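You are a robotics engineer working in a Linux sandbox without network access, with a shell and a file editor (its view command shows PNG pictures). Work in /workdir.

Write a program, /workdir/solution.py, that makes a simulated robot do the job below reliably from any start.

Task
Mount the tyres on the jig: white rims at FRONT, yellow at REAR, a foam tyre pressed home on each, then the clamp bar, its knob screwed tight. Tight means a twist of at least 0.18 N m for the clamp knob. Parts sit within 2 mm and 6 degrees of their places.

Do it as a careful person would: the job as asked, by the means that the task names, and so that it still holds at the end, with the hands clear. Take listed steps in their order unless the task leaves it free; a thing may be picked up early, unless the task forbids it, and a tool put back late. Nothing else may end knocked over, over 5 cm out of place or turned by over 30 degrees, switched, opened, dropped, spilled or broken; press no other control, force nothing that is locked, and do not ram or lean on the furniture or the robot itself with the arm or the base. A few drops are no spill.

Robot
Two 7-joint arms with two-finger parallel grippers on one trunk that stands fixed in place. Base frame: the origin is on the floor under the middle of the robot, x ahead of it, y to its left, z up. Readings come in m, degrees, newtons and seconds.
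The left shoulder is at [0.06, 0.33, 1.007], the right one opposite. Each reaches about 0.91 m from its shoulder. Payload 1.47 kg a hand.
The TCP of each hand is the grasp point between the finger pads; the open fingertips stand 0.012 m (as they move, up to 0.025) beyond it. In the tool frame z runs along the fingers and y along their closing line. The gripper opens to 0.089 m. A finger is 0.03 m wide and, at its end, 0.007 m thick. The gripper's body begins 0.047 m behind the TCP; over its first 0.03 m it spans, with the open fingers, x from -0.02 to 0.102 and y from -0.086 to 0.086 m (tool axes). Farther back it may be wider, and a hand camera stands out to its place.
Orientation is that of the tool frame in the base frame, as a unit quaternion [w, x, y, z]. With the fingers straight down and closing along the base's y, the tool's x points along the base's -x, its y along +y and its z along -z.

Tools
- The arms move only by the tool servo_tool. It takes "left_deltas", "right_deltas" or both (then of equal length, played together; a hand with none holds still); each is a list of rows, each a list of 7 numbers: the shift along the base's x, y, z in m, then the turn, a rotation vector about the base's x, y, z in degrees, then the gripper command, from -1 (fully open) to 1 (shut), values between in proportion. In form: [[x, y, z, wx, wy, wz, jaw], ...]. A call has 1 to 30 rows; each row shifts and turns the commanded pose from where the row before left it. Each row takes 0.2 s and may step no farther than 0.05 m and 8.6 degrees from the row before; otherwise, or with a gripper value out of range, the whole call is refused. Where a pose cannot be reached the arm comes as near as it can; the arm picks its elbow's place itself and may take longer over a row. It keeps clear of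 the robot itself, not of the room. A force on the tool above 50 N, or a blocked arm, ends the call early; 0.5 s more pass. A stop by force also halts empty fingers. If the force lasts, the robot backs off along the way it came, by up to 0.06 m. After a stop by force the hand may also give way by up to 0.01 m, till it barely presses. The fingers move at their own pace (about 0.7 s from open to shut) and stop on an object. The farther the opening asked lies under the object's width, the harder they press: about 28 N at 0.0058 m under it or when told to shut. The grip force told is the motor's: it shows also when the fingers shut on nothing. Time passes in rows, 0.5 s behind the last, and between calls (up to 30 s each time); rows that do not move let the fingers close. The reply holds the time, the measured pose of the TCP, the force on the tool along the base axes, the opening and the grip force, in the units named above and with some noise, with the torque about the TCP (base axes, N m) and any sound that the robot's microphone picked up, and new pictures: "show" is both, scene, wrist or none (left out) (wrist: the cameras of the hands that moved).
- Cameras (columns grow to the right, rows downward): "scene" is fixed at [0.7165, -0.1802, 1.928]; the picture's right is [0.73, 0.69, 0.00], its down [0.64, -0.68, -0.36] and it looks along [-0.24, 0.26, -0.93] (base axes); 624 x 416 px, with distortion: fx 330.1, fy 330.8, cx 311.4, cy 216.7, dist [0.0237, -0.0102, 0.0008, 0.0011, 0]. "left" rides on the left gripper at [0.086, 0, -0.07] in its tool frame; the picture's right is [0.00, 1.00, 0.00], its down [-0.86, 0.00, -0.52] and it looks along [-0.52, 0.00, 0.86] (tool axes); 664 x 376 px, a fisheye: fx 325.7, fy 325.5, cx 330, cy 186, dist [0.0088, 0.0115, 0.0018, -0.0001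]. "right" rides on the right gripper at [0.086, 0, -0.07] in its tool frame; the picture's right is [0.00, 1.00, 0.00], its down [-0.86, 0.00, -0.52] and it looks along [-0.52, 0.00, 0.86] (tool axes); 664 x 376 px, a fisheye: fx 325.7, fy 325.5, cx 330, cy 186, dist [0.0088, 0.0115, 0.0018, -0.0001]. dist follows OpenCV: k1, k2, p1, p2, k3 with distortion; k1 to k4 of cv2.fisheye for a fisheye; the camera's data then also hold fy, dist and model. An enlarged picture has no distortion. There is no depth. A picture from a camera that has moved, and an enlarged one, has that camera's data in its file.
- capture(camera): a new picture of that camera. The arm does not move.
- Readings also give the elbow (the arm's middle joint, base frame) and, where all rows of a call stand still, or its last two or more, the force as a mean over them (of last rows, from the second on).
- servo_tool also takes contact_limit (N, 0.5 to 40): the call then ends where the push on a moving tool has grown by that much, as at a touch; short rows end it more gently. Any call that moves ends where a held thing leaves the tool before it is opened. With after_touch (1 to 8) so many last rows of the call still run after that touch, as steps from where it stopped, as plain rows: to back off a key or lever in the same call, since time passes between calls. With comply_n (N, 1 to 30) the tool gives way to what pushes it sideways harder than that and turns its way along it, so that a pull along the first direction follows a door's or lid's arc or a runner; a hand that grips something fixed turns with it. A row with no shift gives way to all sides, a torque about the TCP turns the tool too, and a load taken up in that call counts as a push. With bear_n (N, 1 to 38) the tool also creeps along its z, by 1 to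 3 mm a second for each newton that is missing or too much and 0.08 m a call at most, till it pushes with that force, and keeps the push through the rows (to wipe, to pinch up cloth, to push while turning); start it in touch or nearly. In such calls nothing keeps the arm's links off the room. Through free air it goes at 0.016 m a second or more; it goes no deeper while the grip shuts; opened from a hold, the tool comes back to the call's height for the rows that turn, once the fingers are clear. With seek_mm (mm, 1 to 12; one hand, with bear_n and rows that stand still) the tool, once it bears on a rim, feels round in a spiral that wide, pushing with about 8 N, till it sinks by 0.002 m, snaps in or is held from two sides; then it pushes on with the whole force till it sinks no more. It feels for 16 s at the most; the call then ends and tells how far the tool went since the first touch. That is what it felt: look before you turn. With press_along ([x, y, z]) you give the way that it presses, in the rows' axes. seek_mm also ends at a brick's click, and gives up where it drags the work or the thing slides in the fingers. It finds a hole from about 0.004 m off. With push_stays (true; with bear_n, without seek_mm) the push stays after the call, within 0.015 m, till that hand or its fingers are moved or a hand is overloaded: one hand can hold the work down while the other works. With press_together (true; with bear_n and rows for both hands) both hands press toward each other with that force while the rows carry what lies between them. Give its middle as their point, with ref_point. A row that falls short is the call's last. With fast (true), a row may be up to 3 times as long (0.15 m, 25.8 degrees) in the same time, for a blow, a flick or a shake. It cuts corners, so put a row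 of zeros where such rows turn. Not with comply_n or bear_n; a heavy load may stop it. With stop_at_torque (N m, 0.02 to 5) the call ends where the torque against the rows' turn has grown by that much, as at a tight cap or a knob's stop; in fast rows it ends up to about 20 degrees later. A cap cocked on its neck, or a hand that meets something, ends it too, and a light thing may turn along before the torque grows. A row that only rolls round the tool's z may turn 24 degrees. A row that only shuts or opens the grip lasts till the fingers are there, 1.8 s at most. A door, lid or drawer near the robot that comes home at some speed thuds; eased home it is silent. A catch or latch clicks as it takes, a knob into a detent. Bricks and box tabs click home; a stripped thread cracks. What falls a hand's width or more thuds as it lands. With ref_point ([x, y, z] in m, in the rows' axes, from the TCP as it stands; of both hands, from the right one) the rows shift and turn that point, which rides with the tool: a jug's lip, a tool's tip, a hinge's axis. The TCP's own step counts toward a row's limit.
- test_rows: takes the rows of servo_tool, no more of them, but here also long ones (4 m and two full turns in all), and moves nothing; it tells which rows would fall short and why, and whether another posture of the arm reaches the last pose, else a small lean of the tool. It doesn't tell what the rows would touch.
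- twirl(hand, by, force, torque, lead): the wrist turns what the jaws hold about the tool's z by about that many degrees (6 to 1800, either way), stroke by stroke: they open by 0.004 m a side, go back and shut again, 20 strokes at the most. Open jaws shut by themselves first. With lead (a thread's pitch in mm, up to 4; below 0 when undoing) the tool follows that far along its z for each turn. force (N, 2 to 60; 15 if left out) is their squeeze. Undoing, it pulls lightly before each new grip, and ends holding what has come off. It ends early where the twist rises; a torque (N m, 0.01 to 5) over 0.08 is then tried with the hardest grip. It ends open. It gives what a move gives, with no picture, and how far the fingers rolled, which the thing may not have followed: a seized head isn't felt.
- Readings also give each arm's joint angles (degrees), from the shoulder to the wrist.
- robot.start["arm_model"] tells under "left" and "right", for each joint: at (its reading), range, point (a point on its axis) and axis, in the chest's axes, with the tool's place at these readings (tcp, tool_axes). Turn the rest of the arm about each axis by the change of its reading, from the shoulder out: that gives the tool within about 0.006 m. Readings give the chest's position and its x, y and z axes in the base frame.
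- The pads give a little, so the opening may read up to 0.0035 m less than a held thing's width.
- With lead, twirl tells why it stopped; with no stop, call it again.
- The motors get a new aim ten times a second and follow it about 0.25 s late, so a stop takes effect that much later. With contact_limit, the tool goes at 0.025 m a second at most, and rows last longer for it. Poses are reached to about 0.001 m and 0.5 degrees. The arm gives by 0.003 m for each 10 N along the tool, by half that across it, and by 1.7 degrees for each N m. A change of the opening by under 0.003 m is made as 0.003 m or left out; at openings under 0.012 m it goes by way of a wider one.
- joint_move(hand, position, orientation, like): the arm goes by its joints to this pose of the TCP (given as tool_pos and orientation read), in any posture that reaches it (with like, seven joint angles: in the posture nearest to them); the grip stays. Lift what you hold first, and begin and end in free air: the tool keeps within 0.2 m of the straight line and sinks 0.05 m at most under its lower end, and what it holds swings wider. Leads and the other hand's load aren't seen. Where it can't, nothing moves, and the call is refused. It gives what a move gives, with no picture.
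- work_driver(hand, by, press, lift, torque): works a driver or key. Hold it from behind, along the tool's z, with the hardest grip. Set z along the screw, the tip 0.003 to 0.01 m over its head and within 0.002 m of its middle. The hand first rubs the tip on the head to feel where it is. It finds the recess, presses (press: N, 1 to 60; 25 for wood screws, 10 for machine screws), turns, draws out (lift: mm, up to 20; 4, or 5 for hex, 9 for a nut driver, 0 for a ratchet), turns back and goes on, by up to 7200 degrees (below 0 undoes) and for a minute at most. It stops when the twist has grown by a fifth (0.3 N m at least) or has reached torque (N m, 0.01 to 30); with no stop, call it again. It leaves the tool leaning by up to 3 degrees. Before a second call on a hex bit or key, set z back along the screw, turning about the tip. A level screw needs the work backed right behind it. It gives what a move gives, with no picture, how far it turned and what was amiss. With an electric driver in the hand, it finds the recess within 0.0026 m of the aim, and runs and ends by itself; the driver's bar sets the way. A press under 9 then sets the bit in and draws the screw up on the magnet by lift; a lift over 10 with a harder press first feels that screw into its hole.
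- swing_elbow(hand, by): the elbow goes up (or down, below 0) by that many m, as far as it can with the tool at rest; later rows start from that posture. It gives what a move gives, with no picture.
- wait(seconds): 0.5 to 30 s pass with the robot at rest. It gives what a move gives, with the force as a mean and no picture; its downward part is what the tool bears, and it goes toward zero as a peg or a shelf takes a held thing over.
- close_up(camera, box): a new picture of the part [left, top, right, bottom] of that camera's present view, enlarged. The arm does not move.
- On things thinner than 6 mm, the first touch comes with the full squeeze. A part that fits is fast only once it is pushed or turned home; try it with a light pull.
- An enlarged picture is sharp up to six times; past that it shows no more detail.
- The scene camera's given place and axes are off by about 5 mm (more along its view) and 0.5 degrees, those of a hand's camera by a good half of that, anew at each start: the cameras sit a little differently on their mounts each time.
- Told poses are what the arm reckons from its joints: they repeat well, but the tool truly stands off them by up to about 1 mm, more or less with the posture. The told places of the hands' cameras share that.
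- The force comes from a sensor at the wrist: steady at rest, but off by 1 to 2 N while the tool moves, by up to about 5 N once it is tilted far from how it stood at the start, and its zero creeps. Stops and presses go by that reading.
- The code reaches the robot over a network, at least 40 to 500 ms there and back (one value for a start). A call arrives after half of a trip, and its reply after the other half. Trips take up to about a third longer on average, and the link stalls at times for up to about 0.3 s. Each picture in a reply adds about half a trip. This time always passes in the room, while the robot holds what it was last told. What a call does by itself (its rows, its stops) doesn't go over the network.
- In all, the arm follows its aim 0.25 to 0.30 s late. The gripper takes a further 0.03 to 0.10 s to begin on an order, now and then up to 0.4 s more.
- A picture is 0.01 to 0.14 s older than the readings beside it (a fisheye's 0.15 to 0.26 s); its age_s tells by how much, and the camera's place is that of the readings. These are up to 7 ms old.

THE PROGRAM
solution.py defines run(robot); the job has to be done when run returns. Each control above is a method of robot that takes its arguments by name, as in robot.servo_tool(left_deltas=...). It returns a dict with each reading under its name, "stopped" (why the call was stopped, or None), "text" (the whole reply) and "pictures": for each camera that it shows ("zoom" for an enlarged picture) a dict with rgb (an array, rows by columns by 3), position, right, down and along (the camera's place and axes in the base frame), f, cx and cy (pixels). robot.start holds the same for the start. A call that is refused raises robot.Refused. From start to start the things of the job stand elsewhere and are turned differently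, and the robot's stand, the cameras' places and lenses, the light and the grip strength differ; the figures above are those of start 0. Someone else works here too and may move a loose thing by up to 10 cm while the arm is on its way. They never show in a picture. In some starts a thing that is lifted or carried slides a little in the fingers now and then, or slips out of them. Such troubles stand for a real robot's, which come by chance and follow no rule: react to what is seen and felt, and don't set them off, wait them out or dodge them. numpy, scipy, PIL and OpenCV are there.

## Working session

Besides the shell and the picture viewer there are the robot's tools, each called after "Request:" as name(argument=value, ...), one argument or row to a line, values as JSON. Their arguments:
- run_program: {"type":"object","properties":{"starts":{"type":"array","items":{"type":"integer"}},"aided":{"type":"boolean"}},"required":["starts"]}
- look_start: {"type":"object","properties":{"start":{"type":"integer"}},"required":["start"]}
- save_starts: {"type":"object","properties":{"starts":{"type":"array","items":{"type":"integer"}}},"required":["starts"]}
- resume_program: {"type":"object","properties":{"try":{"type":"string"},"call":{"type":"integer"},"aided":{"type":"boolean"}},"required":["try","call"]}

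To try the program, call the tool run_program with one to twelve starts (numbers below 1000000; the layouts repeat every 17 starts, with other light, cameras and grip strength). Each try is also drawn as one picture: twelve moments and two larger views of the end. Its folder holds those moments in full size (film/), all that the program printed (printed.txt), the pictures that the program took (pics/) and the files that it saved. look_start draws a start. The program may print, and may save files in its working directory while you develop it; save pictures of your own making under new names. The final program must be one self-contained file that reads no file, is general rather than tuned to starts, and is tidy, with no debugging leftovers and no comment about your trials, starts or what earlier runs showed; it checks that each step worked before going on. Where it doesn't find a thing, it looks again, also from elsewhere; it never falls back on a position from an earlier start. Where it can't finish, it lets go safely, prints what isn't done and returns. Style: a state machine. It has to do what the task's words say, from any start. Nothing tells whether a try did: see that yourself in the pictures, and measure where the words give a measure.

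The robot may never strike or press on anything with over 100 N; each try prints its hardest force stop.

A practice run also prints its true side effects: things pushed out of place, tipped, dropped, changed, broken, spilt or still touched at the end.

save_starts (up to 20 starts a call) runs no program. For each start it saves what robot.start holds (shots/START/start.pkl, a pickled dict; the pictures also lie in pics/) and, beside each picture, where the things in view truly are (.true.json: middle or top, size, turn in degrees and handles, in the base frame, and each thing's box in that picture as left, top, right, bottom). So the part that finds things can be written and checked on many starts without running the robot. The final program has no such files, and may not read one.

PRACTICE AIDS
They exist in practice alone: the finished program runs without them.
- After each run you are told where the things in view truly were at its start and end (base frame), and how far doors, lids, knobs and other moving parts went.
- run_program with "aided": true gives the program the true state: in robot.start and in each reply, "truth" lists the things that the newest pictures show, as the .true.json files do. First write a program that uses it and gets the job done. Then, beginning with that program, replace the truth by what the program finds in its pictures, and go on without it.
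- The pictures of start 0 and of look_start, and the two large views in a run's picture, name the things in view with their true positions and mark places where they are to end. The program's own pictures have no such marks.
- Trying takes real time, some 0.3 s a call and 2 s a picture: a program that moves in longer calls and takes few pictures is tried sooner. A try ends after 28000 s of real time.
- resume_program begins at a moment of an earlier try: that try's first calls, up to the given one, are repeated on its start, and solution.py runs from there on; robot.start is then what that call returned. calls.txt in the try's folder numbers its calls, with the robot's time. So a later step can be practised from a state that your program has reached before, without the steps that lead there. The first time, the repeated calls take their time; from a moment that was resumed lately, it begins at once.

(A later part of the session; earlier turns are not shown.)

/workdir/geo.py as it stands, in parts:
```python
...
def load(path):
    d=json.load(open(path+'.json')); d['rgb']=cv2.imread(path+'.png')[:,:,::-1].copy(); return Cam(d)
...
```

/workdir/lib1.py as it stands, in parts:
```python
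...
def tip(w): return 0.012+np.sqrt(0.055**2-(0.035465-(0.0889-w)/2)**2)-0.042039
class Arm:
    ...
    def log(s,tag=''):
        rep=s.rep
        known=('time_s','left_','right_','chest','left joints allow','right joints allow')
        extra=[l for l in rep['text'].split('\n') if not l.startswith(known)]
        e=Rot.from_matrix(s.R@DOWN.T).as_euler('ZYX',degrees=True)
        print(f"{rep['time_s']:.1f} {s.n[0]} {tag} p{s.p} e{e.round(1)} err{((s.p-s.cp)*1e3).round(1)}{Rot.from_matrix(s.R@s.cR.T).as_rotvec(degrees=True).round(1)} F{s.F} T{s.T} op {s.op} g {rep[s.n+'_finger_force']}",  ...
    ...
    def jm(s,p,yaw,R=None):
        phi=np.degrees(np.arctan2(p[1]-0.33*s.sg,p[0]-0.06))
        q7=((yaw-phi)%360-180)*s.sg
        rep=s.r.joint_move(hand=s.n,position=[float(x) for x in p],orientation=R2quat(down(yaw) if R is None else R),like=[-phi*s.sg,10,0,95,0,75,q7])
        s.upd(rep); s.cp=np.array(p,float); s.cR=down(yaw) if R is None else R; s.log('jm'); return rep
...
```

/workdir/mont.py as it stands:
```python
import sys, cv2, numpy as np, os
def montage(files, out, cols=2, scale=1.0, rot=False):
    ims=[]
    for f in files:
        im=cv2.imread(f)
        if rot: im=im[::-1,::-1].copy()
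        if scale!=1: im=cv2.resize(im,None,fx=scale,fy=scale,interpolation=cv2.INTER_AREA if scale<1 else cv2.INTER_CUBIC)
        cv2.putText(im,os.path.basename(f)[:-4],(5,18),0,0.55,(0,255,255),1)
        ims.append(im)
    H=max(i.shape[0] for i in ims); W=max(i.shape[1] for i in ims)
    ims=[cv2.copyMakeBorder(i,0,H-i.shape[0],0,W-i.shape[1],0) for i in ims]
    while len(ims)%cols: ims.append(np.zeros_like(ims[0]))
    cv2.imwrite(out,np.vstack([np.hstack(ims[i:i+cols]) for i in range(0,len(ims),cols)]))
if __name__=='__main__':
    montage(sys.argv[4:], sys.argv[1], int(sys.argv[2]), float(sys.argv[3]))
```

View /workdir/v/m.png

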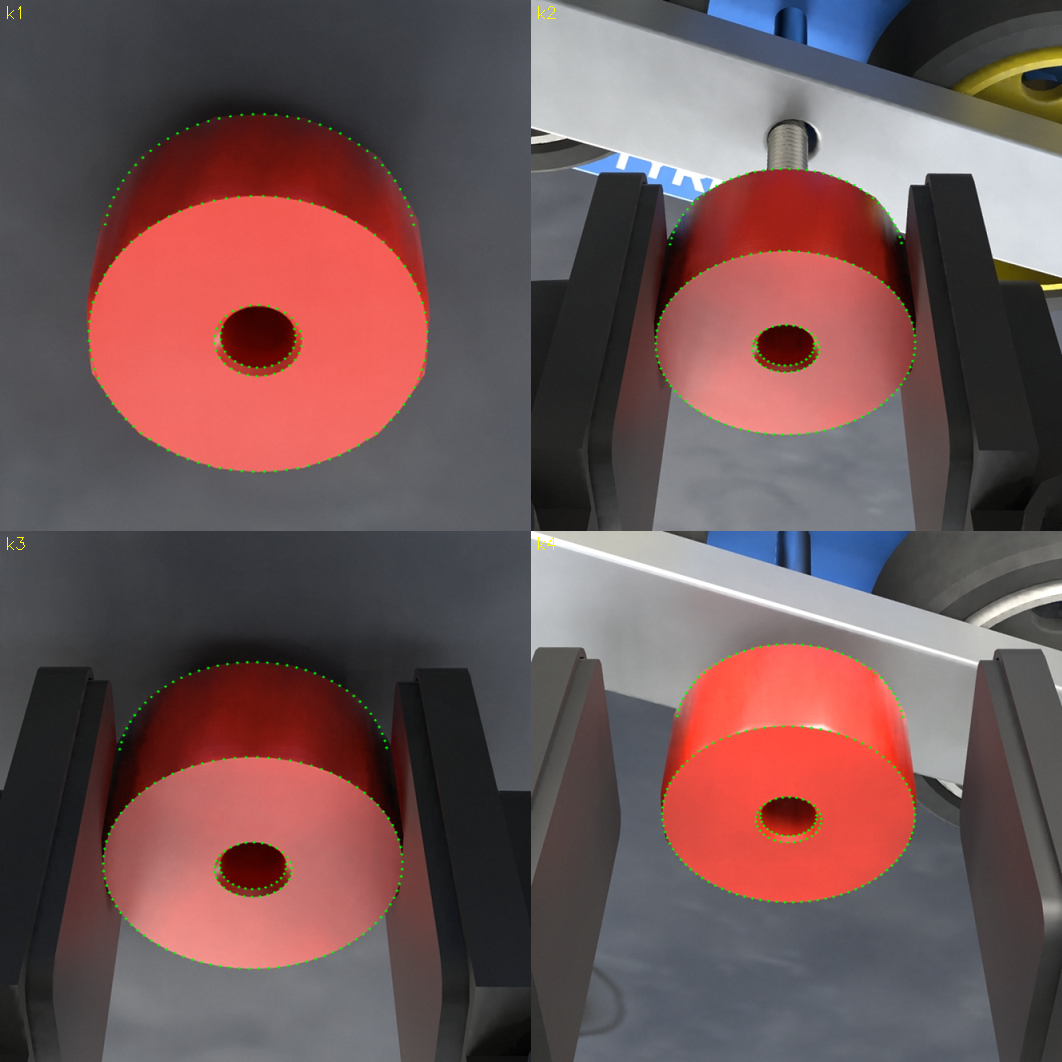

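```bash
cd /workdir; cat > src/a_head.py <<'EOF'
"""Mount four rims, four foam tyres, the clamp bar and its knob on the tyre jig.

Each hand camera is calibrated on the jig's lettering. Every part is then found,
picked up, measured in the fingers against that lettering, lowered by feel and
checked. Lengths are in metres, angles in degrees, poses are 4 x 4 matrices.
"""
import copy
import enum
import functools
from dataclasses import dataclass

import cv2
import numpy as np
from scipy.optimize import least_squares
from scipy.spatial.transform import Rotation

MM = 1e-3


class Trouble(Exception):
    """A step did not work."""


# ---------------------------------------------------------------- geometry

def turn(vector):
    return Rotation.from_rotvec(vector, degrees=True).as_matrix()


def turn_vector(matrix):
    return Rotation.from_matrix(matrix).as_rotvec(degrees=True)


def spin(angle):
    return turn([0, 0, angle])


def wrap(angle, period=360):
    return (angle + period / 2) % period - period / 2


def pose(place, axes=np.eye(3)):
    result = np.eye(4)
    result[:3, :3], result[:3, 3] = axes, place
    return result


def carry(frame, points):
    """Points of a frame, in the frame's parent."""
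    return np.asarray(points) @ frame[:3, :3].T + frame[:3, 3]


def raised(frame, height):
    return pose([0, 0, height]) @ frame


def turned_about(frame, vector, point):
    matrix = turn(vector)
    return pose(point - matrix @ point, matrix) @ frame


def heading_of(frame):
    return np.degrees(np.arctan2(frame[1, 0], frame[0, 0]))


def tilt_of(frame):
    return np.degrees(np.arccos(np.clip(frame[2, 2], -1, 1)))


def apart(first, second):
    """Level distance between two poses."""
    return np.linalg.norm(first[:2, 3] - second[:2, 3])


def attitude(heading, lean):
    """Tool axes: the camera stands toward heading and the fingers lean that way."""
    return spin(heading) @ turn([0, -lean, 0]) @ np.diag([1.0, -1.0, -1.0])

EOF
cat > src/b_things.py <<'EOF'

# ---------------------------------------------------------------- the things

TOP, OUTSIDE, INSIDE = range(3)     # where an edge lies, which decides when it is hidden


def circle(radius, height, count, where, middle=(0, 0)):
    """Rows of an outline: point (mm), tangent, where."""
    angle = (np.arange(count) + 0.5) * 2 * np.pi / count
    cos, sin, one = np.cos(angle), np.sin(angle), np.ones(count)
    return np.column_stack([middle[0] + radius * cos, middle[1] + radius * sin, height * one,
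                            -sin, cos, 0 * one, where * one])


def line(start, end, count):
    rest = np.r_[np.subtract(end, start) / np.linalg.norm(np.subtract(end, start)), TOP]
    return np.column_stack([np.linspace(start, end, count), np.tile(rest, (count, 1))])


@dataclass(frozen=True, eq=False)
class Shape:
    """A part's measures. Its frame lies in the middle of its underside."""
    outline: np.ndarray
    height: float
    width: float            # between the fingers
    mouth: float            # radius of the opening through which inner edges show
    rings: tuple            # radii of the top face's edges
    symmetry: float         # it looks the same when turned by this much; 0 if round
    floor: float            # the fingertips stay this far above its underside
    bite: float             # from the fingertips to the middle of the grip
    length: float = 0.0     # of its straight middle line, along its x


RIM = Shape(
    outline=np.vstack(
        [circle(23.8, 26, 60, TOP), circle(22.53, 26, 60, TOP), circle(2.46, 18.86, 12, INSIDE),
         circle(27, 0, 60, OUTSIDE), circle(27, 1.52, 60, OUTSIDE)]
        + [circle(4.35, 18.86, 20, INSIDE, spin(60 * k)[:2, 0] * 15.54) for k in range(6)]),
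    height=26 * MM, width=50 * MM, mouth=22.5 * MM, rings=(22.5, 24.5),
    symmetry=60, floor=5 * MM, bite=9 * MM)
TYRE = Shape(
    outline=np.vstack(
        [circle(26.16, 24, 60, TOP), circle(29.5, 24, 60, TOP), circle(25.14, 23, 60, INSIDE),
         circle(25.14, 1, 60, INSIDE), circle(31, 22.5, 60, OUTSIDE), circle(31, 1.5, 60, OUTSIDE)]),
    height=24 * MM, width=62 * MM, mouth=26.1 * MM, rings=(25.5, 30.5),
    symmetry=0, floor=4 * MM, bite=9 * MM)
BAR = Shape(
    outline=np.vstack(
        [line([-165, side * 10.8, 9.9], [165, side * 10.8, 9.9], 67) for side in (-1, 1)]
        + [line([side * 169.8, -7, 9.9], [side * 169.8, 7, 9.9], 8) for side in (-1, 1)]
        + [circle(3.3, 9.8, 20, TOP, (side * 162, 0)) for side in (-1, 1)]
        + [circle(3.6, 9.8, 40, TOP)]),
    height=10 * MM, width=22 * MM, mouth=0.0, rings=(),
    symmetry=180, floor=2 * MM, bite=4 * MM, length=318 * MM)
KNOB = Shape(
    outline=np.vstack(
        [circle(14.6, 20, 90, TOP), circle(3.78, 20, 24, TOP), circle(3.26, 19.47, 24, INSIDE),
         circle(14.6, 5.8, 60, OUTSIDE)]),
    height=20 * MM, width=30 * MM, mouth=3.8 * MM, rings=(14.6,),
    symmetry=0, floor=4 * MM, bite=9 * MM)
SHAPES = {'white rim': RIM, 'yellow rim': RIM, 'foam tyre': TYRE, 'clamp bar': BAR, 'clamp knob': KNOB}

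# The jig's frame lies on its plate at the foot of the stud, with y toward FRONT.
PLATE_SIZE = (340 * MM, 80 * MM)
PLATE_MIDDLE = -4.5 * MM
PLATE_HEIGHT = 12 * MM
STUD_TOP, PIN_TOP, AXLE_TOP, WHEEL_TOP = 49.5 * MM, 39.5 * MM, 22 * MM, 26 * MM
PIN_Y = 162 * MM
PEGS = {'FRONT outer': 124.3 * MM, 'FRONT inner': 46.1 * MM,
        'REAR inner': -46.1 * MM, 'REAR outer': -124.3 * MM}
THREAD_PITCH, THREAD_LENGTH = 1 * MM, 6 * MM
# FRONT, TYRE JIG and REAR: the centroid (mm) and area (square mm) of each letter.
LETTERS = np.array([
    [-37.00, 106.00, 30], [-37.58, 96.24, 30], [-37.92, 85.57, 30], [-37.94, 75.23, 30],
    [-36.64, 65.97, 30], [-37.35, 20.35, 15], [-37.62, 13.86, 15], [-38.19, 6.90, 15],
    [-38.44, 0.04, 15], [-38.77, -10.05, 15], [-38.42, -13.81, 15], [-38.54, -19.01, 15],
    [-37.62, -69.79, 30], [-37.98, -79.25, 30], [-38.32, -89.79, 30], [-37.62, -99.75, 30]])
LETTER_POINTS = np.column_stack([LETTERS[:, :2] * MM, np.zeros(len(LETTERS))])
LETTER_ROW = np.array([-38 * MM, 0, 0])
BENCH_HEIGHT = 0.82     # only to rectify the first pictures; the calibration measures it


@dataclass(eq=False)
class Part:
    name: str
    frame: np.ndarray

    @property
    def shape(self):
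        return SHAPES[self.name]

EOF
cat > src/c_view.py <<'EOF'

# ---------------------------------------------------------------- pictures

class View:
    """An enlarged, undistorted picture and its camera."""

    def __init__(self, picture):
        self.rgb = np.ascontiguousarray(picture['rgb'])
        self.eye = np.array(picture['position'], float)
        self.axes = Rotation.from_matrix([picture[k] for k in ('right', 'down', 'along')]).as_matrix()
        self.focal = np.array([picture['f'], picture.get('fy', picture['f'])])
        self.centre = np.array([picture['cx'], picture['cy']]) - 0.5

    def corrected(self, mount):
        """The same view with the camera shifted (mm) and turned in its own axes."""
        view = copy.copy(self)
        view.eye = self.eye + self.axes.T @ mount[:3] * MM
        view.axes = turn(mount[3:]) @ self.axes
        return view

    def pixels(self, points):
        seen = (points - self.eye) @ self.axes.T
        return seen[..., :2] / np.maximum(seen[..., 2:], 1e-4) * self.focal + self.centre

    def shows(self, pixels, margin=3):
        return ((pixels > margin) & (pixels < np.array(self.rgb.shape[1::-1]) - margin)).all(-1)

    def on_level(self, pixels, height):
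        slope = (pixels - self.centre) / self.focal
        rays = np.concatenate([slope, np.ones_like(slope[..., :1])], -1) @ self.axes
        return self.eye + rays * (height - self.eye[2]) / rays[..., 2:]

    def pixel_size(self, point):
        return max((point - self.eye) @ self.axes[2], 0.02) / self.focal[0]

    def plan(self, frame, half_size, cell):
        """The picture laid onto the plane of a frame, and the frame's points for its cells."""
        x, y = np.meshgrid(*[np.arange(-half, half, cell) for half in half_size])
        points = np.dstack([x, y, np.zeros_like(x)])
        blur = max(0.4 * cell / self.pixel_size(frame[:3, 3]), 0.3)
        smooth = cv2.GaussianBlur(self.rgb.astype(np.float32), (0, 0), blur)
        return sample(smooth, self.pixels(carry(frame, points))), points

    @functools.cached_property
    def tone(self):
        return tone_of(self.rgb)

    @functools.cached_property
    def edges(self):
        return edge_field(self.tone)


def sample(image, pixels):
    pixels = pixels.astype(np.float32)
    return cv2.remap(image, pixels[..., 0], pixels[..., 1], cv2.INTER_LINEAR)


def tone_of(rgb):
    return cv2.GaussianBlur(np.sqrt(rgb.astype(np.float32) + 4), (0, 0), 0.8)


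def edge_field(tone):
    """Each pixel's edge normal as a doubled angle; clear edges have length 1, faint or not."""
    across, down = cv2.Sobel(tone, -1, 1, 0), cv2.Sobel(tone, -1, 0, 1)
    energy = (across ** 2 + down ** 2).sum(2)
    grain = np.median(energy[energy > 1e-6]) if (energy > 1e-6).any() else 1.0
    field = np.dstack([(across ** 2 - down ** 2).sum(2), (2 * across * down).sum(2)])
    return (field / (energy + 4 * grain)[..., None]).astype(np.float32)


def best_slab(field, points, size, flank):
    """Where a map is high on an oblong and low all round it: (contrast, place, heading)."""
    cell = points[0, 1, 0] - points[0, 0, 0]
    length, width, flank = (int(round(x / cell)) | 1 for x in (*size, flank))
    rows, columns = field.shape
    side = int(np.hypot(rows, columns))
    best = (-np.inf, None, 0)
    for heading in np.arange(-90, 90, 1.5):
        warp = cv2.getRotationMatrix2D((columns / 2, rows / 2), heading, 1)
        warp[:, 2] += (side - columns) / 2, (side - rows) / 2
        level = cv2.warpAffine(field, warp, (side, side))
        thirds = cv2.blur(level, (length // 3 | 1, width))
        inside = np.minimum.reduce([np.roll(thirds, k * (length // 3), 1) for k in (-1, 0, 1)])
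        sides, ends = cv2.blur(level, (length, flank)), cv2.blur(level, (flank, width))
        sides = np.maximum(*[np.roll(sides, k * ((width + flank) // 2), 0) for k in (-1, 1)])
        ends = sum(np.roll(ends, k * ((length + flank) // 2), 1) for k in (-1, 1))
        _, contrast, _, at = cv2.minMaxLoc(inside - sides - 0.1 * ends)
        if contrast > best[0]:
            cells = cv2.invertAffineTransform(warp) @ [*at, 1]
            best = (contrast, points[0, 0] + np.r_[cells * cell, 0], heading)
    return best


# ---------------------------------------------------------------- finding the jig

def spot_jig(view):
    """The rough frame of the blue plate, or None."""
    level = pose(view.on_level(np.array(view.rgb.shape[1::-1]) / 2, BENCH_HEIGHT + PLATE_HEIGHT))
    rgb, points = view.plan(level, (0.55, 0.55), 3 * MM)
    blue = (rgb[..., 2] - rgb[..., 0]) / (rgb[..., 2] + rgb[..., 0] + 30)
    contrast, place, heading = best_slab(np.clip(blue * 5 - 0.6, 0, 1), points, PLATE_SIZE, 15 * MM)
    if contrast < 0.25:
        return None
    return pose(carry(level, place), spin(wrap(heading - 90, 180))) @ pose([-PLATE_MIDDLE, 0, 0])


def read_letters(view, jig, slack):
    """The letters seen within slack of their expected places: (indices, pixels)."""
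    cell = 0.15 * MM
    rgb, points = view.plan(jig @ pose(LETTER_ROW), (slack + 9 * MM, slack + 116 * MM), cell)
    red = rgb[..., 0]
    ground = cv2.morphologyEx(red, cv2.MORPH_OPEN, np.ones((21, 21)))
    paint = cv2.dilate(red - ground, np.ones((21, 21)))
    mask = (red - ground > paint / 2) & (paint > 20)
    _, _, stats, centroids = cv2.connectedComponentsWithStats(mask.astype(np.uint8))
    blobs = points[0, 0] + LETTER_ROW + np.column_stack([centroids * cell, np.zeros(len(stats))])
    ratio = (stats[:, 4] * (cell / MM) ** 2)[:, None] / LETTERS[:, 2]
    alike = (np.abs(np.log(ratio + 1e-9)) < AREA_TOL) & (stats[:, 2:4].max(1) * cell < 13 * MM)[:, None]
    best = (np.zeros(0, int), np.zeros(0, int))
    for angle in np.arange(0, 0.4 * slack / MM, 0.3)[:, None] * [1, -1]:
        for letters in (LETTER_POINTS @ spin(a).T for a in angle):
            blob, letter = np.nonzero(alike)
            shifts = blobs[blob] - letters[letter]
            near = np.linalg.norm(shifts, axis=1) < slack
            blob, letter, shifts = blob[near], letter[near], shifts[near]
            allowed = 0.6 * MM + 0.002 * slack / MM * np.abs(letters[letter, 1:2] - letters[letter, 1])
            agree = np.linalg.norm(shifts[:, None] - shifts, axis=2) < allowed
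            if len(blob) and agree.sum(1).max() > len(best[0]):
                chosen = agree[agree.sum(1).argmax()]
                best = (blob[chosen], letter[chosen])
    READ.append((best[1], stats[best[0], 4] * (cell / MM) ** 2))
    return best[1], view.pixels(carry(jig, blobs[best[0]]))

AREA_TOL = 0.7
READ = []

def fit_jig(readings, jig, leeway, mount_leeway=1e-3):
    """The jig's frame and the camera's mounting error that explain the letters read.

    readings: (view, indices, pixels); leeway: how far (mm) the jig may lie from its guess.
    """
    def frame(x):
        return pose(jig[:3, 3] + x[:3] * MM, spin(x[3]) @ jig[:3, :3])

    def misses(x):
        places = carry(frame(x), LETTER_POINTS)
        return np.concatenate([(view.corrected(x[4:]).on_level(pixels, places[0, 2])
                                - places[letters])[:, :2].ravel() / MM
                               for view, letters, pixels in readings])

    spread = np.r_[leeway * np.array([1, 1, 0.7, 0.2]), mount_leeway * np.array([1, 1, 1, 0.1, 0.1, 0.1])]
    x = least_squares(lambda x: np.r_[misses(x * spread) / 0.2, x], np.zeros(10), loss='soft_l1').x * spread
    return frame(x), x[4:], np.median(np.abs(misses(x)))

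EOF
cat > src/e_arm.py <<'EOF'

# ---------------------------------------------------------------- the arms

FULL_OPENING = 88.9 * MM
FINGER_HALF_WIDTH = 15 * MM
WRIST_LENGTH = 0.247        # from the wrist's centre to the TCP
ARM_REACH = 0.712           # from the shoulder to the wrist's centre, with some to spare
ROLL_RANGE = 150            # of the last joint, with some to spare


def finger_length(opening):
    """How far the fingertips stand beyond the TCP; they swing on links."""
    return np.sqrt(0.055 ** 2 - (opening / 2 - 0.009) ** 2) - 0.030


class Arm:
    def __init__(self, robot, name):
        self.robot, self.name = robot, name
        self.side = 1 if name == 'left' else -1
        self.shoulder = np.array([0.06, 0.33 * self.side, 1.007])
        self.asked = FULL_OPENING
        self.note(robot.start)
        self.lens = robot.start['pictures'][name]
        told = View(self.lens)
        self.camera = np.linalg.inv(self.tool) @ pose(told.eye, told.axes.T)
        self.mount = np.zeros(6)    # the camera's mounting error
        self.jig = None             # the jig's frame by this arm's reckoning
        self.parked = False

    def note(self, reply):
        w, x, y, z = reply[self.name + '_orientation']
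        self.tool = pose(reply[self.name + '_tool_pos'], Rotation.from_quat([x, y, z, w]).as_matrix())
        self.force = np.array(reply[self.name + '_force'])
        self.torque = np.array(reply[self.name + '_wrist_torque'])
        self.opening = reply[self.name + '_opening']
        self.stopped = reply.get('stopped')
        self.text = reply.get('text', '')

    def bearing(self, place):
        return np.degrees(np.arctan2(*(place - self.shoulder)[1::-1]))

    def stretch(self, tool):
        """How far a tool pose lies beyond the arm's reach; below 0 within it."""
        return np.linalg.norm(carry(tool, [0, 0, -WRIST_LENGTH]) - self.shoulder) - ARM_REACH

    def reaches(self, tool):
        return self.stretch(tool) < 0 and abs(heading_of(tool) - self.bearing(tool[:3, 3])) < ROLL_RANGE

    def within_reach(self, tool):
        """The pose, drawn level toward the shoulder as far as needed."""
        inward = -spin(self.bearing(tool[:3, 3]))[:, 0]
        while self.stretch(tool) > 0:
            tool = pose(inward * 2 * MM) @ tool
        return tool

    def send(self, steps, **limits):
        """Play rows of shift and turn; False if something stopped them."""
        self.parked = False
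        jaw = float(np.clip(1 - 2 * self.asked / FULL_OPENING, -1, 1))
        rows = [[*map(float, step), jaw] for step in [*steps, np.zeros(6)]]
        for first in range(0, len(rows), 30):
            self.note(self.robot.servo_tool(**{self.name + '_deltas': rows[first:first + 30]}, **limits))
            if self.stopped:
                return False
        return True

    def follow(self, goals, stride=0.04, pivot=None, **limits):
        """Go through poses; between two, the tool's point pivot moves along a straight line."""
        pivot = np.zeros(3) if pivot is None else pivot
        steps, here = [], self.tool
        for goal in goals:
            start, swing = here, heading_of(goal) - heading_of(here)
            rest = turn_vector(start[:3, :3].T @ spin(-swing) @ goal[:3, :3])
            origin, way = carry(start, pivot), carry(goal, pivot) - carry(start, pivot)
            count = int(max(np.linalg.norm(way) / stride, np.hypot(swing, np.linalg.norm(rest)) / 8)) + 1
            for share in np.arange(1, count + 1) / count:
                axes = spin(swing * share) @ start[:3, :3] @ turn(rest * share)
                there = pose(origin + way * share - axes @ pivot, axes)
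                steps.append(np.r_[there[:3, 3] - here[:3, 3], turn_vector(axes @ here[:3, :3].T)])
                here = there
        return self.send(steps, **limits)

    def go(self, *goals, within=2 * MM, **options):
        """Go through poses in free air and make sure that the last is reached."""
        for _ in range(4):
            if not self.follow(goals, **options):
                raise Trouble(f'the {self.name} arm was stopped: {self.stopped}')
            goals = goals[-1:]
            miss = max(np.linalg.norm(goals[0][:3, 3] - self.tool[:3, 3]),
                       0.1 * np.radians(np.linalg.norm(turn_vector(goals[0][:3, :3] @ self.tool[:3, :3].T))))
            if miss < within:
                return
        if miss > 4 * MM:
            raise Trouble(f'the {self.name} arm falls short of its goal')

    def grip(self, opening):
        self.asked = opening
        self.send([np.zeros(6)] * 2)

    def look(self, point, radius):
        """An enlarged picture of a ball round a point."""
        seen = carry(np.linalg.inv(self.tool @ self.camera), point)
        aside = np.hypot(*seen[:2]) + 1e-9
        middle = [self.lens['cx'], self.lens['cy']] + self.lens['f'] * np.arctan2(aside, seen[2]) * seen[:2] / aside
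        size = np.array(self.lens['rgb'].shape[1::-1])
        half = int(np.clip(self.lens['f'] * np.arctan2(radius, np.linalg.norm(seen)), 60, size[1] // 2))
        middle = np.clip(middle, half, size - half).astype(int)
        reply = self.robot.close_up(camera=self.name, box=[*(middle - half).tolist(), *(middle + half).tolist()])
        return View(reply['pictures']['zoom']).corrected(self.mount)

    def viewpoint(self, point, distance, heading, lean):
        """The tool pose from which the camera looks at a point."""
        axes = attitude(heading, lean)
        return self.within_reach(pose(point - axes @ carry(self.camera, [0, 0, distance]), axes))

    def rest_pose(self):
        return pose([0.32, 0.47 * self.side, 1.1], attitude(-30 * self.side, 0))

    def unfold(self):
        """Take the rest pose with the elbow up and the last joint near its middle."""
        rest = self.rest_pose()
        bearing = self.bearing(rest[:3, 3])
        x, y, z, w = Rotation.from_matrix(rest[:3, :3]).as_quat().tolist()
        like = [-bearing * self.side, 0, 0, 110, 0, 80, (heading_of(rest) - bearing) * self.side]
        try:
            self.note(self.robot.joint_move(hand=self.name, position=rest[:3, 3].tolist(),
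                                            orientation=[w, x, y, z], like=[float(q) for q in like]))
        except self.robot.Refused:
            self.go(rest, within=0.01)
        self.parked = True

    def park(self):
        if not self.parked:
            self.go(self.within_reach(raised(self.tool, max(0, 1.0 - self.tool[2, 3]))), self.rest_pose(), within=0.02)
            self.parked = True

EOF
cat > src/x_collect.py <<'EOF'

def run(robot):
    np.set_printoptions(precision=2,suppress=True,linewidth=170)
    arms=[Arm(robot,'left'),Arm(robot,'right')]
    for a in arms: a.unfold(); print(a.text.split('\n')[-3:], a.tool[:3,3])
    h,w=robot.start['pictures']['scene']['rgb'].shape[:2]
    v=View(robot.close_up(camera='scene',box=[0,0,w,h])['pictures']['zoom']); print(v.rgb.shape)
    jig=spot_jig(v); print('jig',jig[:3,3]*1e3,heading_of(jig))
    for a in arms:
        s=a.side; R=[]; slack=25*MM; j=jig
        for y,hd,ln in ((0,-60*s,31),(0.04*s,-90*s,0),(0.05*s,0,0),(0.04*s,90*s,0),(0.03*s,60*s,31),(-0.05*s,-70*s,15)):
            P=carry(j,LETTER_ROW+[0,y,0])
            a.go(a.viewpoint(P,0.22,hd,ln))
            v=a.look(P,0.13); l,px=read_letters(v,j,slack); print(len(l),end=' ')
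            if len(l)>=4:
                R.append((v,l,px)); j,m,e=fit_jig(R,j,20,3); slack=10*MM
        print(a.name,'jig',j[:3,3]*1e3,round(heading_of(j),2),'mount',m,'res',round(e,3))
        a.jig=j; a.mount=m
        for y in ((0,0.28) if s>0 else (-0.28,)):
            P=carry(j,[-0.115,y,-0.012])
            a.go(a.viewpoint(P,0.42,0,31)); a.look(P,1)
        import pickle; pickle.dump((j,m),open(a.name+'.pkl','wb'))
        a.park()
    A=[[] for _ in LETTERS]
    for l,ar in READ:
        for i,x in zip(l,ar): A[i].append(x)
    print([round(float(np.median(x)),1) if x else 0 for x in A])
EOF
cat src/a_head.py src/b_things.py src/c_view.py src/e_arm.py src/x_collect.py > solution.py
python3 - <<'EOF'
import sys; sys.path.insert(0,'/workdir')
from solution import *
import lib1, json
print(np.abs(attitude(20,15)-lib1.down(200,15)).max(), finger_length(0.05), lib1.tip(0.05), finger_length(0.0889))
def ld(p):
    d=json.load(open(p+'.json')); d['rgb']=cv2.imread(p+'.png')[:,:,::-1].copy(); return d
J=pose([0.5835,0.0805,0.832])
for n in (6,7,8,9,13,14,21,28):
    v=View(ld(f'runs/003_start3/pics/{n:03d}_zoom')); l,px=read_letters(v,J,10*MM); print(n,l,READ[-1][1].round(0))
print(json.load(open('runs/003_start3/pics/006_zoom.json')))
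EOF
```

```text
0.0 0.022621288467691472 0.022577725240174353 0.012051129592437822
6 [0] [38.]
7 [ 9 10  8  4  3  2  1] [20. 20. 29. 32. 54. 51. 55.]
8 [15 14 13 12 10  9] [59. 47. 52. 58. 12. 19.]
9 [] []
13 [1 0] [54. 29.]
14 [11 10  9  8  4  3  2  1] [11. 13. 20. 29. 32. 54. 51. 52.]
21 [ 9 10  8  6  5  4  3  2  1] [19. 19. 29. 19. 18. 32. 54. 51. 53.]
28 [8 6 5 4 3 2 1] [22. 19. 17. 32. 54. 50. 37.]
{'position': [0.6431, 0.0738, 1.0517], 'right': [-0.0021, -1.0, -0.0015], 'down': [-0.8565, 0.0011, 0.5162], 'along': [-0.5161, 0.0024, -0.8565], 'f': 857.1, 'cx': 1049.5, 'cy': 606.2, 'age_s': 0.176}
```

```bash
cd /workdir; python3 - <<'EOF'
import re
s=open('src/b_things.py').read()
areas=iter([38,55,51,54,32,18,19,32,29,19,12,30,57,52,47,57])
a=s.index('LETTERS = np.array(['); b=s.index('LETTER_POINTS')
blk=re.sub(r', (30|15)\]',lambda m:f', {next(areas)}]',s[a:b])
open('src/b_things.py','w').write(s[:a]+blk+s[b:])
EOF
sed -i 's/AREA_TOL = 0.7/AREA_TOL = 0.35/' src/c_view.py; cat src/a_head.py src/b_things.py src/c_view.py src/e_arm.py src/x_collect.py > solution.py
```

```text
(no output)
```

Request:
run_program(
  starts=[0,1,2,3,5,10],
)

```text
start 0: the program ran to its end; ended at 66 s after 35 calls; force stops 0; side effects: none; picture: runs/014_start0/film.png
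truly, at the start (base frame, m): white rim middle [0.728, 0.291, 0.833], turned -61.0 degrees; white rim middle [0.549, 0.392, 0.833], turned -36.0 degrees; yellow rim middle [0.699, 0.4, 0.833], turned -54.0 degrees; yellow rim middle [0.601, 0.232, 0.833], turned -20.0 degrees; clamp bar middle [0.53, 0.062, 0.825], turned -92.0 degrees; foam tyre middle [0.6, -0.137, 0.832], turned -97.0 degrees; foam tyre middle [0.545, -0.243, 0.832], turned -89.0 degrees; foam tyre middle [0.688, -0.162, 0.832], turned -82.0 degrees; foam tyre middle [0.683, -0.3, 0.832], turned -84.0 degrees; clamp knob middle [0.593, 0.076, 0.83], turned 35.0 degrees
truly, at the end (base frame, m): white rim middle [0.728, 0.291, 0.833], turned -61.0 degrees; white rim middle [0.549, 0.392, 0.833], turned -36.0 degrees; yellow rim middle [0.699, 0.4, 0.833], turned -54.0 degrees; yellow rim middle [0.601, 0.232, 0.833], turned -20.0 degrees; clamp bar middle [0.53, 0.062, 0.825], turned -92.0 degrees; foam tyre middle [0.6, -0.137, 0.832], turned -97.0 degrees; foam tyre middle [0.545, -0.243, 0.832], turned -89.0 degrees; foam tyre middle [0.688, -0.162, 0.832], turned -82.0 degrees; foam tyre middle [0.683, -0.3, 0.832], turned -84.0 degrees; clamp knob middle [0.593, 0.076, 0.83], turned 35.0 degrees
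['right_elbow: [0.0429, -0.4001, 1.296]', 'chest position: [0.0, -0.0, 1.0068]', 'chest axes: [[1.0, 0.0, 0.0], [0.0, 1.0, 0.0], [0.0, 0.0, 1.0]]'] [0.32 0.47 1.1 ]
['right_elbow: [-0.0522, -0.2721, 1.2771]', 'chest position: [0.0, -0.0, 1.0068]', 'chest axes: [[1.0, -0.0001, 0.0], [0.0001, 1.0, 0.0], [0.0, 0.0, 1.0]]'] [ 0.32 -0.47  1.1 ]
(414, 624, 3)
jig [681.32  93.89 832.  ] -1.5000000000000002
18 12 11 11 13 13 left jig [686.81  80.03 833.08] 0.03 mount [-2.52 -1.15  1.28 -0.   -0.07  0.06] res 0.103
17 11 13 14 7 9 right jig [685.08  81.51 831.31] 0.04 mount [ 1.79 -1.14 -2.76 -0.12 -0.06 -0.04] res 0.13
[38.9, 56.4, 54.3, 45.5, 33.0, 0, 0, 34.7, 31.3, 20.6, 12.2, 32.2, 58.7, 52.1, 48.8, 59.1]

start 1: the program crashed; ended at 7 s after 3 calls; force stops 0; side effects: none; picture: runs/014_start1/film.png
truly, at the start (base frame, m): white rim middle [0.645, 0.334, 0.833], turned -88.0 degrees; white rim middle [0.534, 0.446, 0.833], turned -55.0 degrees; yellow rim middle [0.638, 0.464, 0.833], turned -84.0 degrees; yellow rim middle [0.549, 0.355, 0.833], turned -44.0 degrees; clamp bar middle [0.462, 0.13, 0.825], turned -90.0 degrees; foam tyre middle [0.558, -0.098, 0.832], turned -174.0 degrees; foam tyre middle [0.547, -0.23, 0.832], turned -76.0 degrees; foam tyre middle [0.671, -0.082, 0.832], turned -138.0 degrees; foam tyre middle [0.646, -0.213, 0.832], turned -102.0 degrees; clamp knob middle [0.687, 0.165, 0.83], turned -71.0 degrees; receiver cover middle [0.505, 0.723, 0.752], turned -85.0 degrees
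truly, at the end (base frame, m): white rim middle [0.645, 0.334, 0.833], turned -88.0 degrees; white rim middle [0.534, 0.446, 0.833], turned -55.0 degrees; yellow rim middle [0.638, 0.464, 0.833], turned -84.0 degrees; yellow rim middle [0.549, 0.355, 0.833], turned -44.0 degrees; clamp bar middle [0.462, 0.13, 0.825], turned -90.0 degrees; foam tyre middle [0.558, -0.098, 0.832], turned -174.0 degrees; foam tyre middle [0.547, -0.23, 0.832], turned -76.0 degrees; foam tyre middle [0.671, -0.082, 0.832], turned -138.0 degrees; foam tyre middle [0.646, -0.213, 0.832], turned -102.0 degrees; clamp knob middle [0.687, 0.165, 0.83], turned -71.0 degrees; red plug middle [0.565, -0.693, 0.826], turned -90.0 degrees
['right_elbow: [0.0481, -0.3689, 1.302]', 'chest position: [0.0001, 0.0001, 1.0071]', 'chest axes: [[1.0, 0.0, 0.0], [0.0, 1.0, 0.0], [0.0, 0.0, 1.0]]'] [0.32 0.47 1.1 ]
['right_elbow: [-0.0519, -0.2722, 1.277]', 'chest position: [0.0001, 0.0001, 1.0071]', 'chest axes: [[1.0, -0.0001, 0.0], [0.0001, 1.0, -0.0001], [0.0, 0.0001, 1.0]]'] [ 0.32 -0.47  1.1 ]
(414, 624, 3)
Traceback (most recent call last):
  File "solution.py", line 467, in run
    jig=spot_jig(v); print('jig',jig[:3,3]*1e3,heading_of(jig))
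                                 ~~~^^^^^^
TypeError: 'NoneType' object is not subscriptable

start 2: the program crashed; ended at 7 s after 3 calls; force stops 0; side effects: none; picture: runs/014_start2/film.png
truly, at the start (base frame, m): white rim middle [0.655, 0.282, 0.833], turned -73.0 degrees; white rim middle [0.532, 0.388, 0.833], turned -54.0 degrees; yellow rim middle [0.645, 0.368, 0.833], turned -77.0 degrees; yellow rim middle [0.561, 0.276, 0.833], turned -34.0 degrees; clamp bar middle [0.475, 0.083, 0.825], turned -91.0 degrees; foam tyre middle [0.525, -0.15, 0.832], turned 176.0 degrees; foam tyre middle [0.539, -0.241, 0.832], turned -97.0 degrees; foam tyre middle [0.627, -0.136, 0.832], turned -77.0 degrees; foam tyre middle [0.664, -0.277, 0.832], turned 157.0 degrees; clamp knob middle [0.557, 0.148, 0.83], turned -109.0 degrees; red plug middle [0.565, -0.743, 0.826], turned -90.0 degrees; front foam wheel middle [0.766, -0.477, 0.85], turned -57.0 degrees; front left steering knuckle middle [0.774, -0.472, 0.85], turned to -0.0 degrees (shut -18.0, open 18.0); pinion gear middle [0.804, -0.611, 0.824], turned -90.0 degrees; exhaust coupler middle [0.805, -0.535, 0.833], turned -90.0 degrees; clutch shoe middle [0.817, -0.654, 0.822], turned -51.0 degrees
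truly, at the end (base frame, m): white rim middle [0.655, 0.282, 0.833], turned -73.0 degrees; white rim middle [0.532, 0.388, 0.833], turned -54.0 degrees; yellow rim middle [0.645, 0.368, 0.833], turned -77.0 degrees; yellow rim middle [0.561, 0.276, 0.833], turned -34.0 degrees; clamp bar middle [0.475, 0.083, 0.825], turned -91.0 degrees; foam tyre middle [0.525, -0.15, 0.832], turned 176.0 degrees; foam tyre middle [0.539, -0.241, 0.832], turned -97.0 degrees; foam tyre middle [0.627, -0.136, 0.832], turned -77.0 degrees; foam tyre middle [0.664, -0.277, 0.832], turned 157.0 degrees; clamp knob middle [0.557, 0.148, 0.83], turned -109.0 degrees; receiver cover middle [0.505, 0.673, 0.752], turned -85.0 degrees
truly, parts that move: front left steering knuckle turns from -18 (shut) to 18 (open) degrees: -0 at the start, -0 to -0 on the way, -0 at the end
['right_elbow: [0.139, -0.382, 1.289]', 'chest position: [-0.0001, 0.0, 1.0069]', 'chest axes: [[1.0, 0.0001, 0.0], [-0.0001, 1.0, 0.0], [0.0, 0.0, 1.0]]'] [0.32 0.47 1.1 ]
['right_elbow: [-0.0519, -0.2729, 1.277]', 'chest position: [-0.0001, 0.0, 1.0069]', 'chest axes: [[1.0, 0.0, 0.0], [0.0, 1.0, 0.0], [0.0, 0.0, 1.0]]'] [ 0.32 -0.47  1.1 ]
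(414, 624, 3)
Traceback (most recent call last):
  File "solution.py", line 467, in run
    jig=spot_jig(v); print('jig',jig[:3,3]*1e3,heading_of(jig))
                                 ~~~^^^^^^
TypeError: 'NoneType' object is not subscriptable

start 3: the program ran to its end; ended at 64 s after 35 calls; force stops 0; side effects: none; picture: runs/014_start3/film.png
truly, at the start (base frame, m): white rim middle [0.481, 0.198, 0.833], turned -97.0 degrees; white rim middle [0.618, 0.301, 0.833], turned -18.0 degrees; yellow rim middle [0.611, 0.438, 0.833], turned -55.0 degrees; yellow rim middle [0.466, 0.302, 0.833], turned -61.0 degrees; clamp bar middle [0.416, 0.056, 0.825], turned -89.0 degrees; foam tyre middle [0.487, -0.133, 0.832], turned -113.0 degrees; foam tyre middle [0.481, -0.276, 0.832], turned -123.0 degrees; foam tyre middle [0.617, -0.161, 0.832], turned -67.0 degrees; foam tyre middle [0.602, -0.287, 0.832], turned -85.0 degrees; clamp knob middle [0.479, 0.105, 0.83], turned 110.0 degrees; lid middle [0.77, 0.37, 0.983], turned -90.0 degrees; fuel bottle middle [0.77, 0.37, 0.904], turned -90.0 degrees
truly, at the end (base frame, m): white rim middle [0.481, 0.198, 0.833], turned -97.0 degrees; white rim middle [0.618, 0.301, 0.833], turned -18.0 degrees; yellow rim middle [0.611, 0.438, 0.833], turned -55.0 degrees; yellow rim middle [0.466, 0.302, 0.833], turned -61.0 degrees; clamp bar middle [0.416, 0.056, 0.825], turned -89.0 degrees; foam tyre middle [0.487, -0.133, 0.832], turned -113.0 degrees; foam tyre middle [0.481, -0.276, 0.832], turned -123.0 degrees; foam tyre middle [0.617, -0.161, 0.832], turned -67.0 degrees; foam tyre middle [0.602, -0.287, 0.832], turned -85.0 degrees; clamp knob middle [0.479, 0.105, 0.83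], turned 110.0 degrees; receiver cover middle [0.455, 0.673, 0.752], turned -85.0 degrees; red plug middle [0.515, -0.743, 0.826], turned -90.0 degrees
['right_elbow: [0.0301, -0.4152, 1.2911]', 'chest position: [0.0, -0.0, 1.007]', 'chest axes: [[1.0, 0.0, 0.0], [0.0, 1.0, 0.0], [0.0, 0.0, 1.0]]'] [0.32 0.47 1.1 ]
['right_elbow: [-0.051, -0.2729, 1.277]', 'chest position: [0.0, -0.0, 1.007]', 'chest axes: [[1.0, -0.0001, 0.0], [0.0001, 1.0, 0.0], [0.0, 0.0, 1.0]]'] [ 0.32 -0.47  1.1 ]
(414, 624, 3)
jig [595.49  70.55 832.  ] -3.0000000000000004
18 11 13 11 14 14 left jig [583.54  80.22 833.31] -0.16 mount [ 1.19 -0.76  0.23 -0.14  0.01  0.04] res 0.12
17 10 12 13 14 14 right jig [583.36  78.93 830.9 ] -0.11 mount [ 0.69  0.24  2.61 -0.25  0.24  0.21] res 0.137
[38.3, 54.7, 52.5, 49.3, 32.2, 0, 0, 33.6, 30.1, 19.9, 12.6, 31.6, 58.2, 52.1, 48.1, 58.9]

start 5: the program ran to its end; ended at 57 s after 35 calls; force stops 0; side effects: none; picture: runs/014_start5/film.png
truly, at the start (base frame, m): white rim middle [0.457, 0.034, 0.833], turned -102.0 degrees; white rim middle [0.411, 0.24, 0.833], turned -60.0 degrees; yellow rim middle [0.571, 0.237, 0.833], turned -97.0 degrees; yellow rim middle [0.415, 0.147, 0.833], turned -55.0 degrees; clamp bar middle [0.373, -0.078, 0.825], turned -90.0 degrees; foam tyre middle [0.413, -0.311, 0.832], turned -83.0 degrees; foam tyre middle [0.447, -0.441, 0.832], turned -89.0 degrees; foam tyre middle [0.498, -0.274, 0.832], turned -179.0 degrees; foam tyre middle [0.547, -0.439, 0.832], turned 156.0 degrees; clamp knob middle [0.446, -0.075, 0.83], turned -97.0 degrees; lid middle [0.72, 0.22, 0.983], turned -90.0 degrees; fuel bottle middle [0.72, 0.22, 0.904], turned -90.0 degrees; lid middle [0.78,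 0.14, 0.903], turned -90.0 degrees
truly, at the end (base frame, m): white rim middle [0.457, 0.034, 0.833], turned -102.0 degrees; white rim middle [0.411, 0.24, 0.833], turned -60.0 degrees; yellow rim middle [0.571, 0.237, 0.833], turned -97.0 degrees; yellow rim middle [0.415, 0.147, 0.833], turned -55.0 degrees; clamp bar middle [0.373, -0.078, 0.825], turned -90.0 degrees; foam tyre middle [0.413, -0.311, 0.832], turned -83.0 degrees; foam tyre middle [0.447, -0.441, 0.832], turned -89.0 degrees; foam tyre middle [0.498, -0.274, 0.832], turned -179.0 degrees; foam tyre middle [0.547, -0.439, 0.832], turned 156.0 degrees; clamp knob middle [0.446, -0.075, 0.83], turned -97.0 degrees; receiver cover middle [0.405, 0.523, 0.752], turned -85.0 degrees; hump battery middle [0.48, 0.523, 0.749], turned -84.0 degrees; radio receiver middle [0.415, 0.623, 0.748], turned -98.0 degrees; servo middle [0.565, 0.494, 0.762], turned -102.0 degrees; servo middle [0.565, 0.566, 0.762], turned -82.0 degrees
['right_elbow: [0.0499, -0.4981, 1.2518]', 'chest position: [-0.0, 0.0001, 1.0072]', 'chest axes: [[1.0, 0.0001, 0.0], [-0.0001, 1.0, 0.0], [0.0, 0.0, 1.0]]'] [0.32 0.47 1.1 ]
['right_elbow: [-0.0499, -0.272, 1.277]', 'chest position: [-0.0, 0.0001, 1.0072]', 'chest axes: [[1.0, 0.0, 0.0], [0.0, 1.0, 0.0], [0.0, 0.0, 1.0]]'] [ 0.32 -0.47  1.1 ]
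(414, 624, 3)
jig [535.79 -77.1  832.  ] -1.5000000000000002
10 11 10 9 11 13 left jig [534.11 -69.69 832.75] -0.11 mount [ 1.07 -1.9  -2.    0.11  0.14 -0.42] res 0.112
18 11 12 12 7 8 right jig [534.13 -70.79 831.08] -0.35 mount [ 0.17 -1.31 -7.   -0.01  0.24 -0.4 ] res 0.126
[39.2, 56.0, 53.6, 47.7, 32.1, 0, 0, 34.7, 31.2, 19.1, 11.2, 31.1, 54.2, 47.5, 44.8, 54.4]

start 10: the program ran to its end; ended at 70 s after 36 calls; force stops 0; side effects: none; picture: runs/014_start10/film.png
truly, at the start (base frame, m): white rim middle [0.757, 0.299, 0.833], turned -74.0 degrees; white rim middle [0.601, 0.386, 0.833], turned -38.0 degrees; yellow rim middle [0.761, 0.384, 0.833], turned -85.0 degrees; yellow rim middle [0.667, 0.282, 0.833], turned -56.0 degrees; clamp bar middle [0.594, 0.074, 0.825], turned -91.0 degrees; foam tyre middle [0.58, -0.147, 0.832], turned -90.0 degrees; foam tyre middle [0.597, -0.261, 0.832], turned -59.0 degrees; foam tyre middle [0.75, -0.168, 0.832], turned -94.0 degrees; foam tyre middle [0.742, -0.277, 0.832], turned -127.0 degrees; clamp knob middle [0.654, 0.137, 0.83], turned -126.0 degrees
truly, at the end (base frame, m): white rim middle [0.757, 0.299, 0.833], turned -74.0 degrees; white rim middle [0.601, 0.386, 0.833], turned -38.0 degrees; yellow rim middle [0.761, 0.384, 0.833], turned -85.0 degrees; yellow rim middle [0.667, 0.282, 0.833], turned -56.0 degrees; clamp bar middle [0.594, 0.074, 0.825], turned -91.0 degrees; foam tyre middle [0.58, -0.147, 0.832], turned -90.0 degrees; foam tyre middle [0.597, -0.261, 0.832], turned -59.0 degrees; foam tyre middle [0.75, -0.168, 0.832], turned -94.0 degrees; foam tyre middle [0.742, -0.277, 0.832], turned -127.0 degrees; clamp knob middle [0.654, 0.137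, 0.83], turned -126.0 degrees
['right_elbow: [0.0493, -0.3869, 1.2991]', 'chest position: [0.0001, -0.0001, 1.0071]', 'chest axes: [[1.0, 0.0, 0.0], [0.0, 1.0, 0.0], [0.0, 0.0, 1.0]]'] [0.32 0.47 1.1 ]
['right_elbow: [-0.0521, -0.2732, 1.277]', 'chest position: [0.0001, -0.0001, 1.0071]', 'chest axes: [[1.0, -0.0001, 0.0], [0.0001, 1.0, 0.0], [0.0, 0.0, 1.0]]'] [ 0.32 -0.47  1.1 ]
(414, 624, 3)
jig [750.14  77.72 832.  ] 0.0
18 10 12 9 11 14 left jig [734.67  80.5  833.36] -0.09 mount [-0.41 -5.63  2.04  0.03  0.18 -0.03] res 0.113
17 8 14 13 8 13 right jig [734.    80.66 830.07] -0.0 mount [ 3.52 -0.06 -0.32  0.01  0.16  0.19] res 0.09
[39.0, 55.8, 53.6, 49.0, 32.4, 0, 21.9, 34.3, 30.9, 19.1, 12.0, 31.9, 55.1, 49.4, 47.2, 54.8]
```

```bash
cd /workdir; ls runs/014_start0/pics | grep png | head -30; python3 mont.py v/m.png 2 1.0 runs/014_start1/pics/*zoom.png runs/014_start2/pics/*zoom.png $(ls runs/014_start5/pics/*zoom.png | head -1) $(ls runs/014_start10/pics/*zoom.png | head -1)
```

```text
000_left.png
000_right.png
000_scene.png
004_zoom.png
006_zoom.png
009_zoom.png
011_zoom.png
014_zoom.png
016_zoom.png
019_zoom.png
021_zoom.png
024_zoom.png
028_zoom.png
030_zoom.png
033_zoom.png
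035_zoom.png
038_zoom.png
040_zoom.png
043_zoom.png
```

View /workdir/v/m.png

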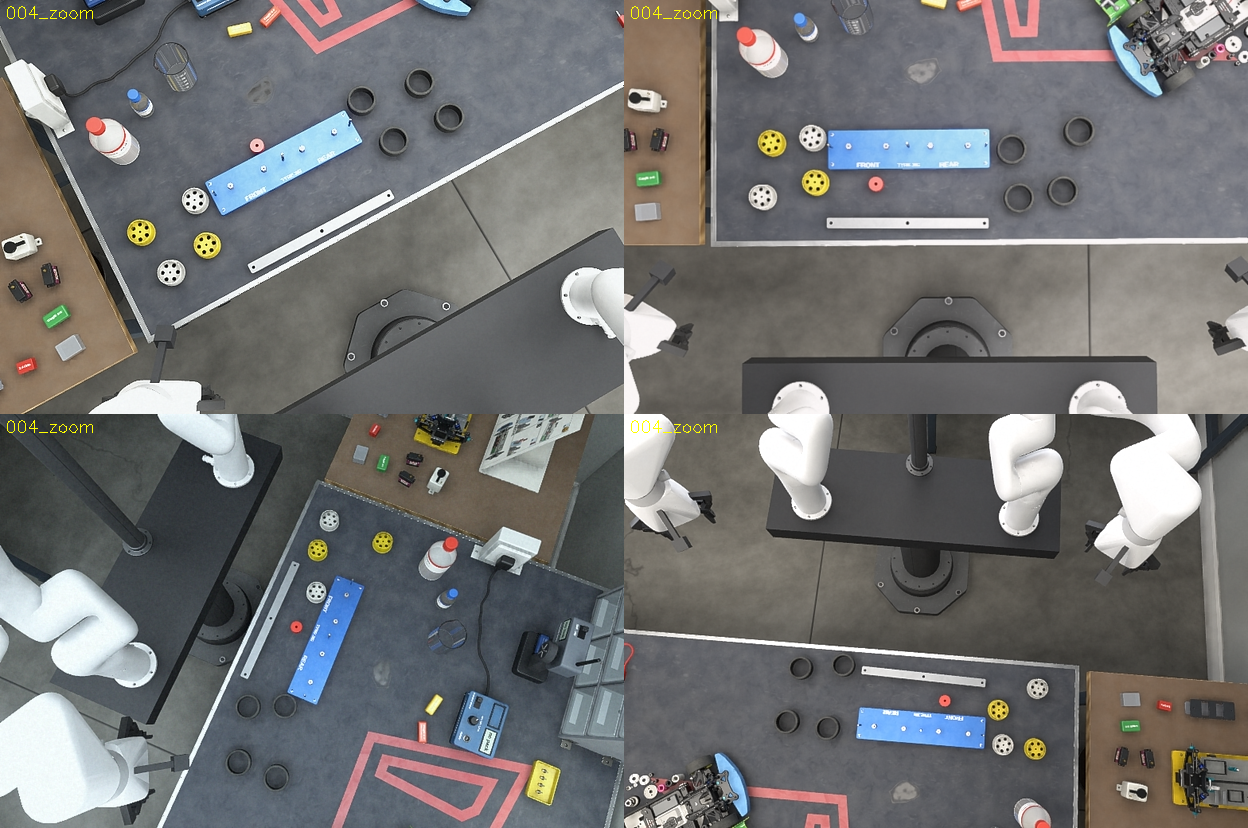

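```bash
cd /workdir; python3 mont.py v/m.png 4 0.5 $(ls runs/014_start10/pics/*zoom.png | sed -n '2,9p;16p') $(ls runs/014_start5/pics/*zoom.png | sed -n '8,9p;16p')
```

```text
(no output)
```

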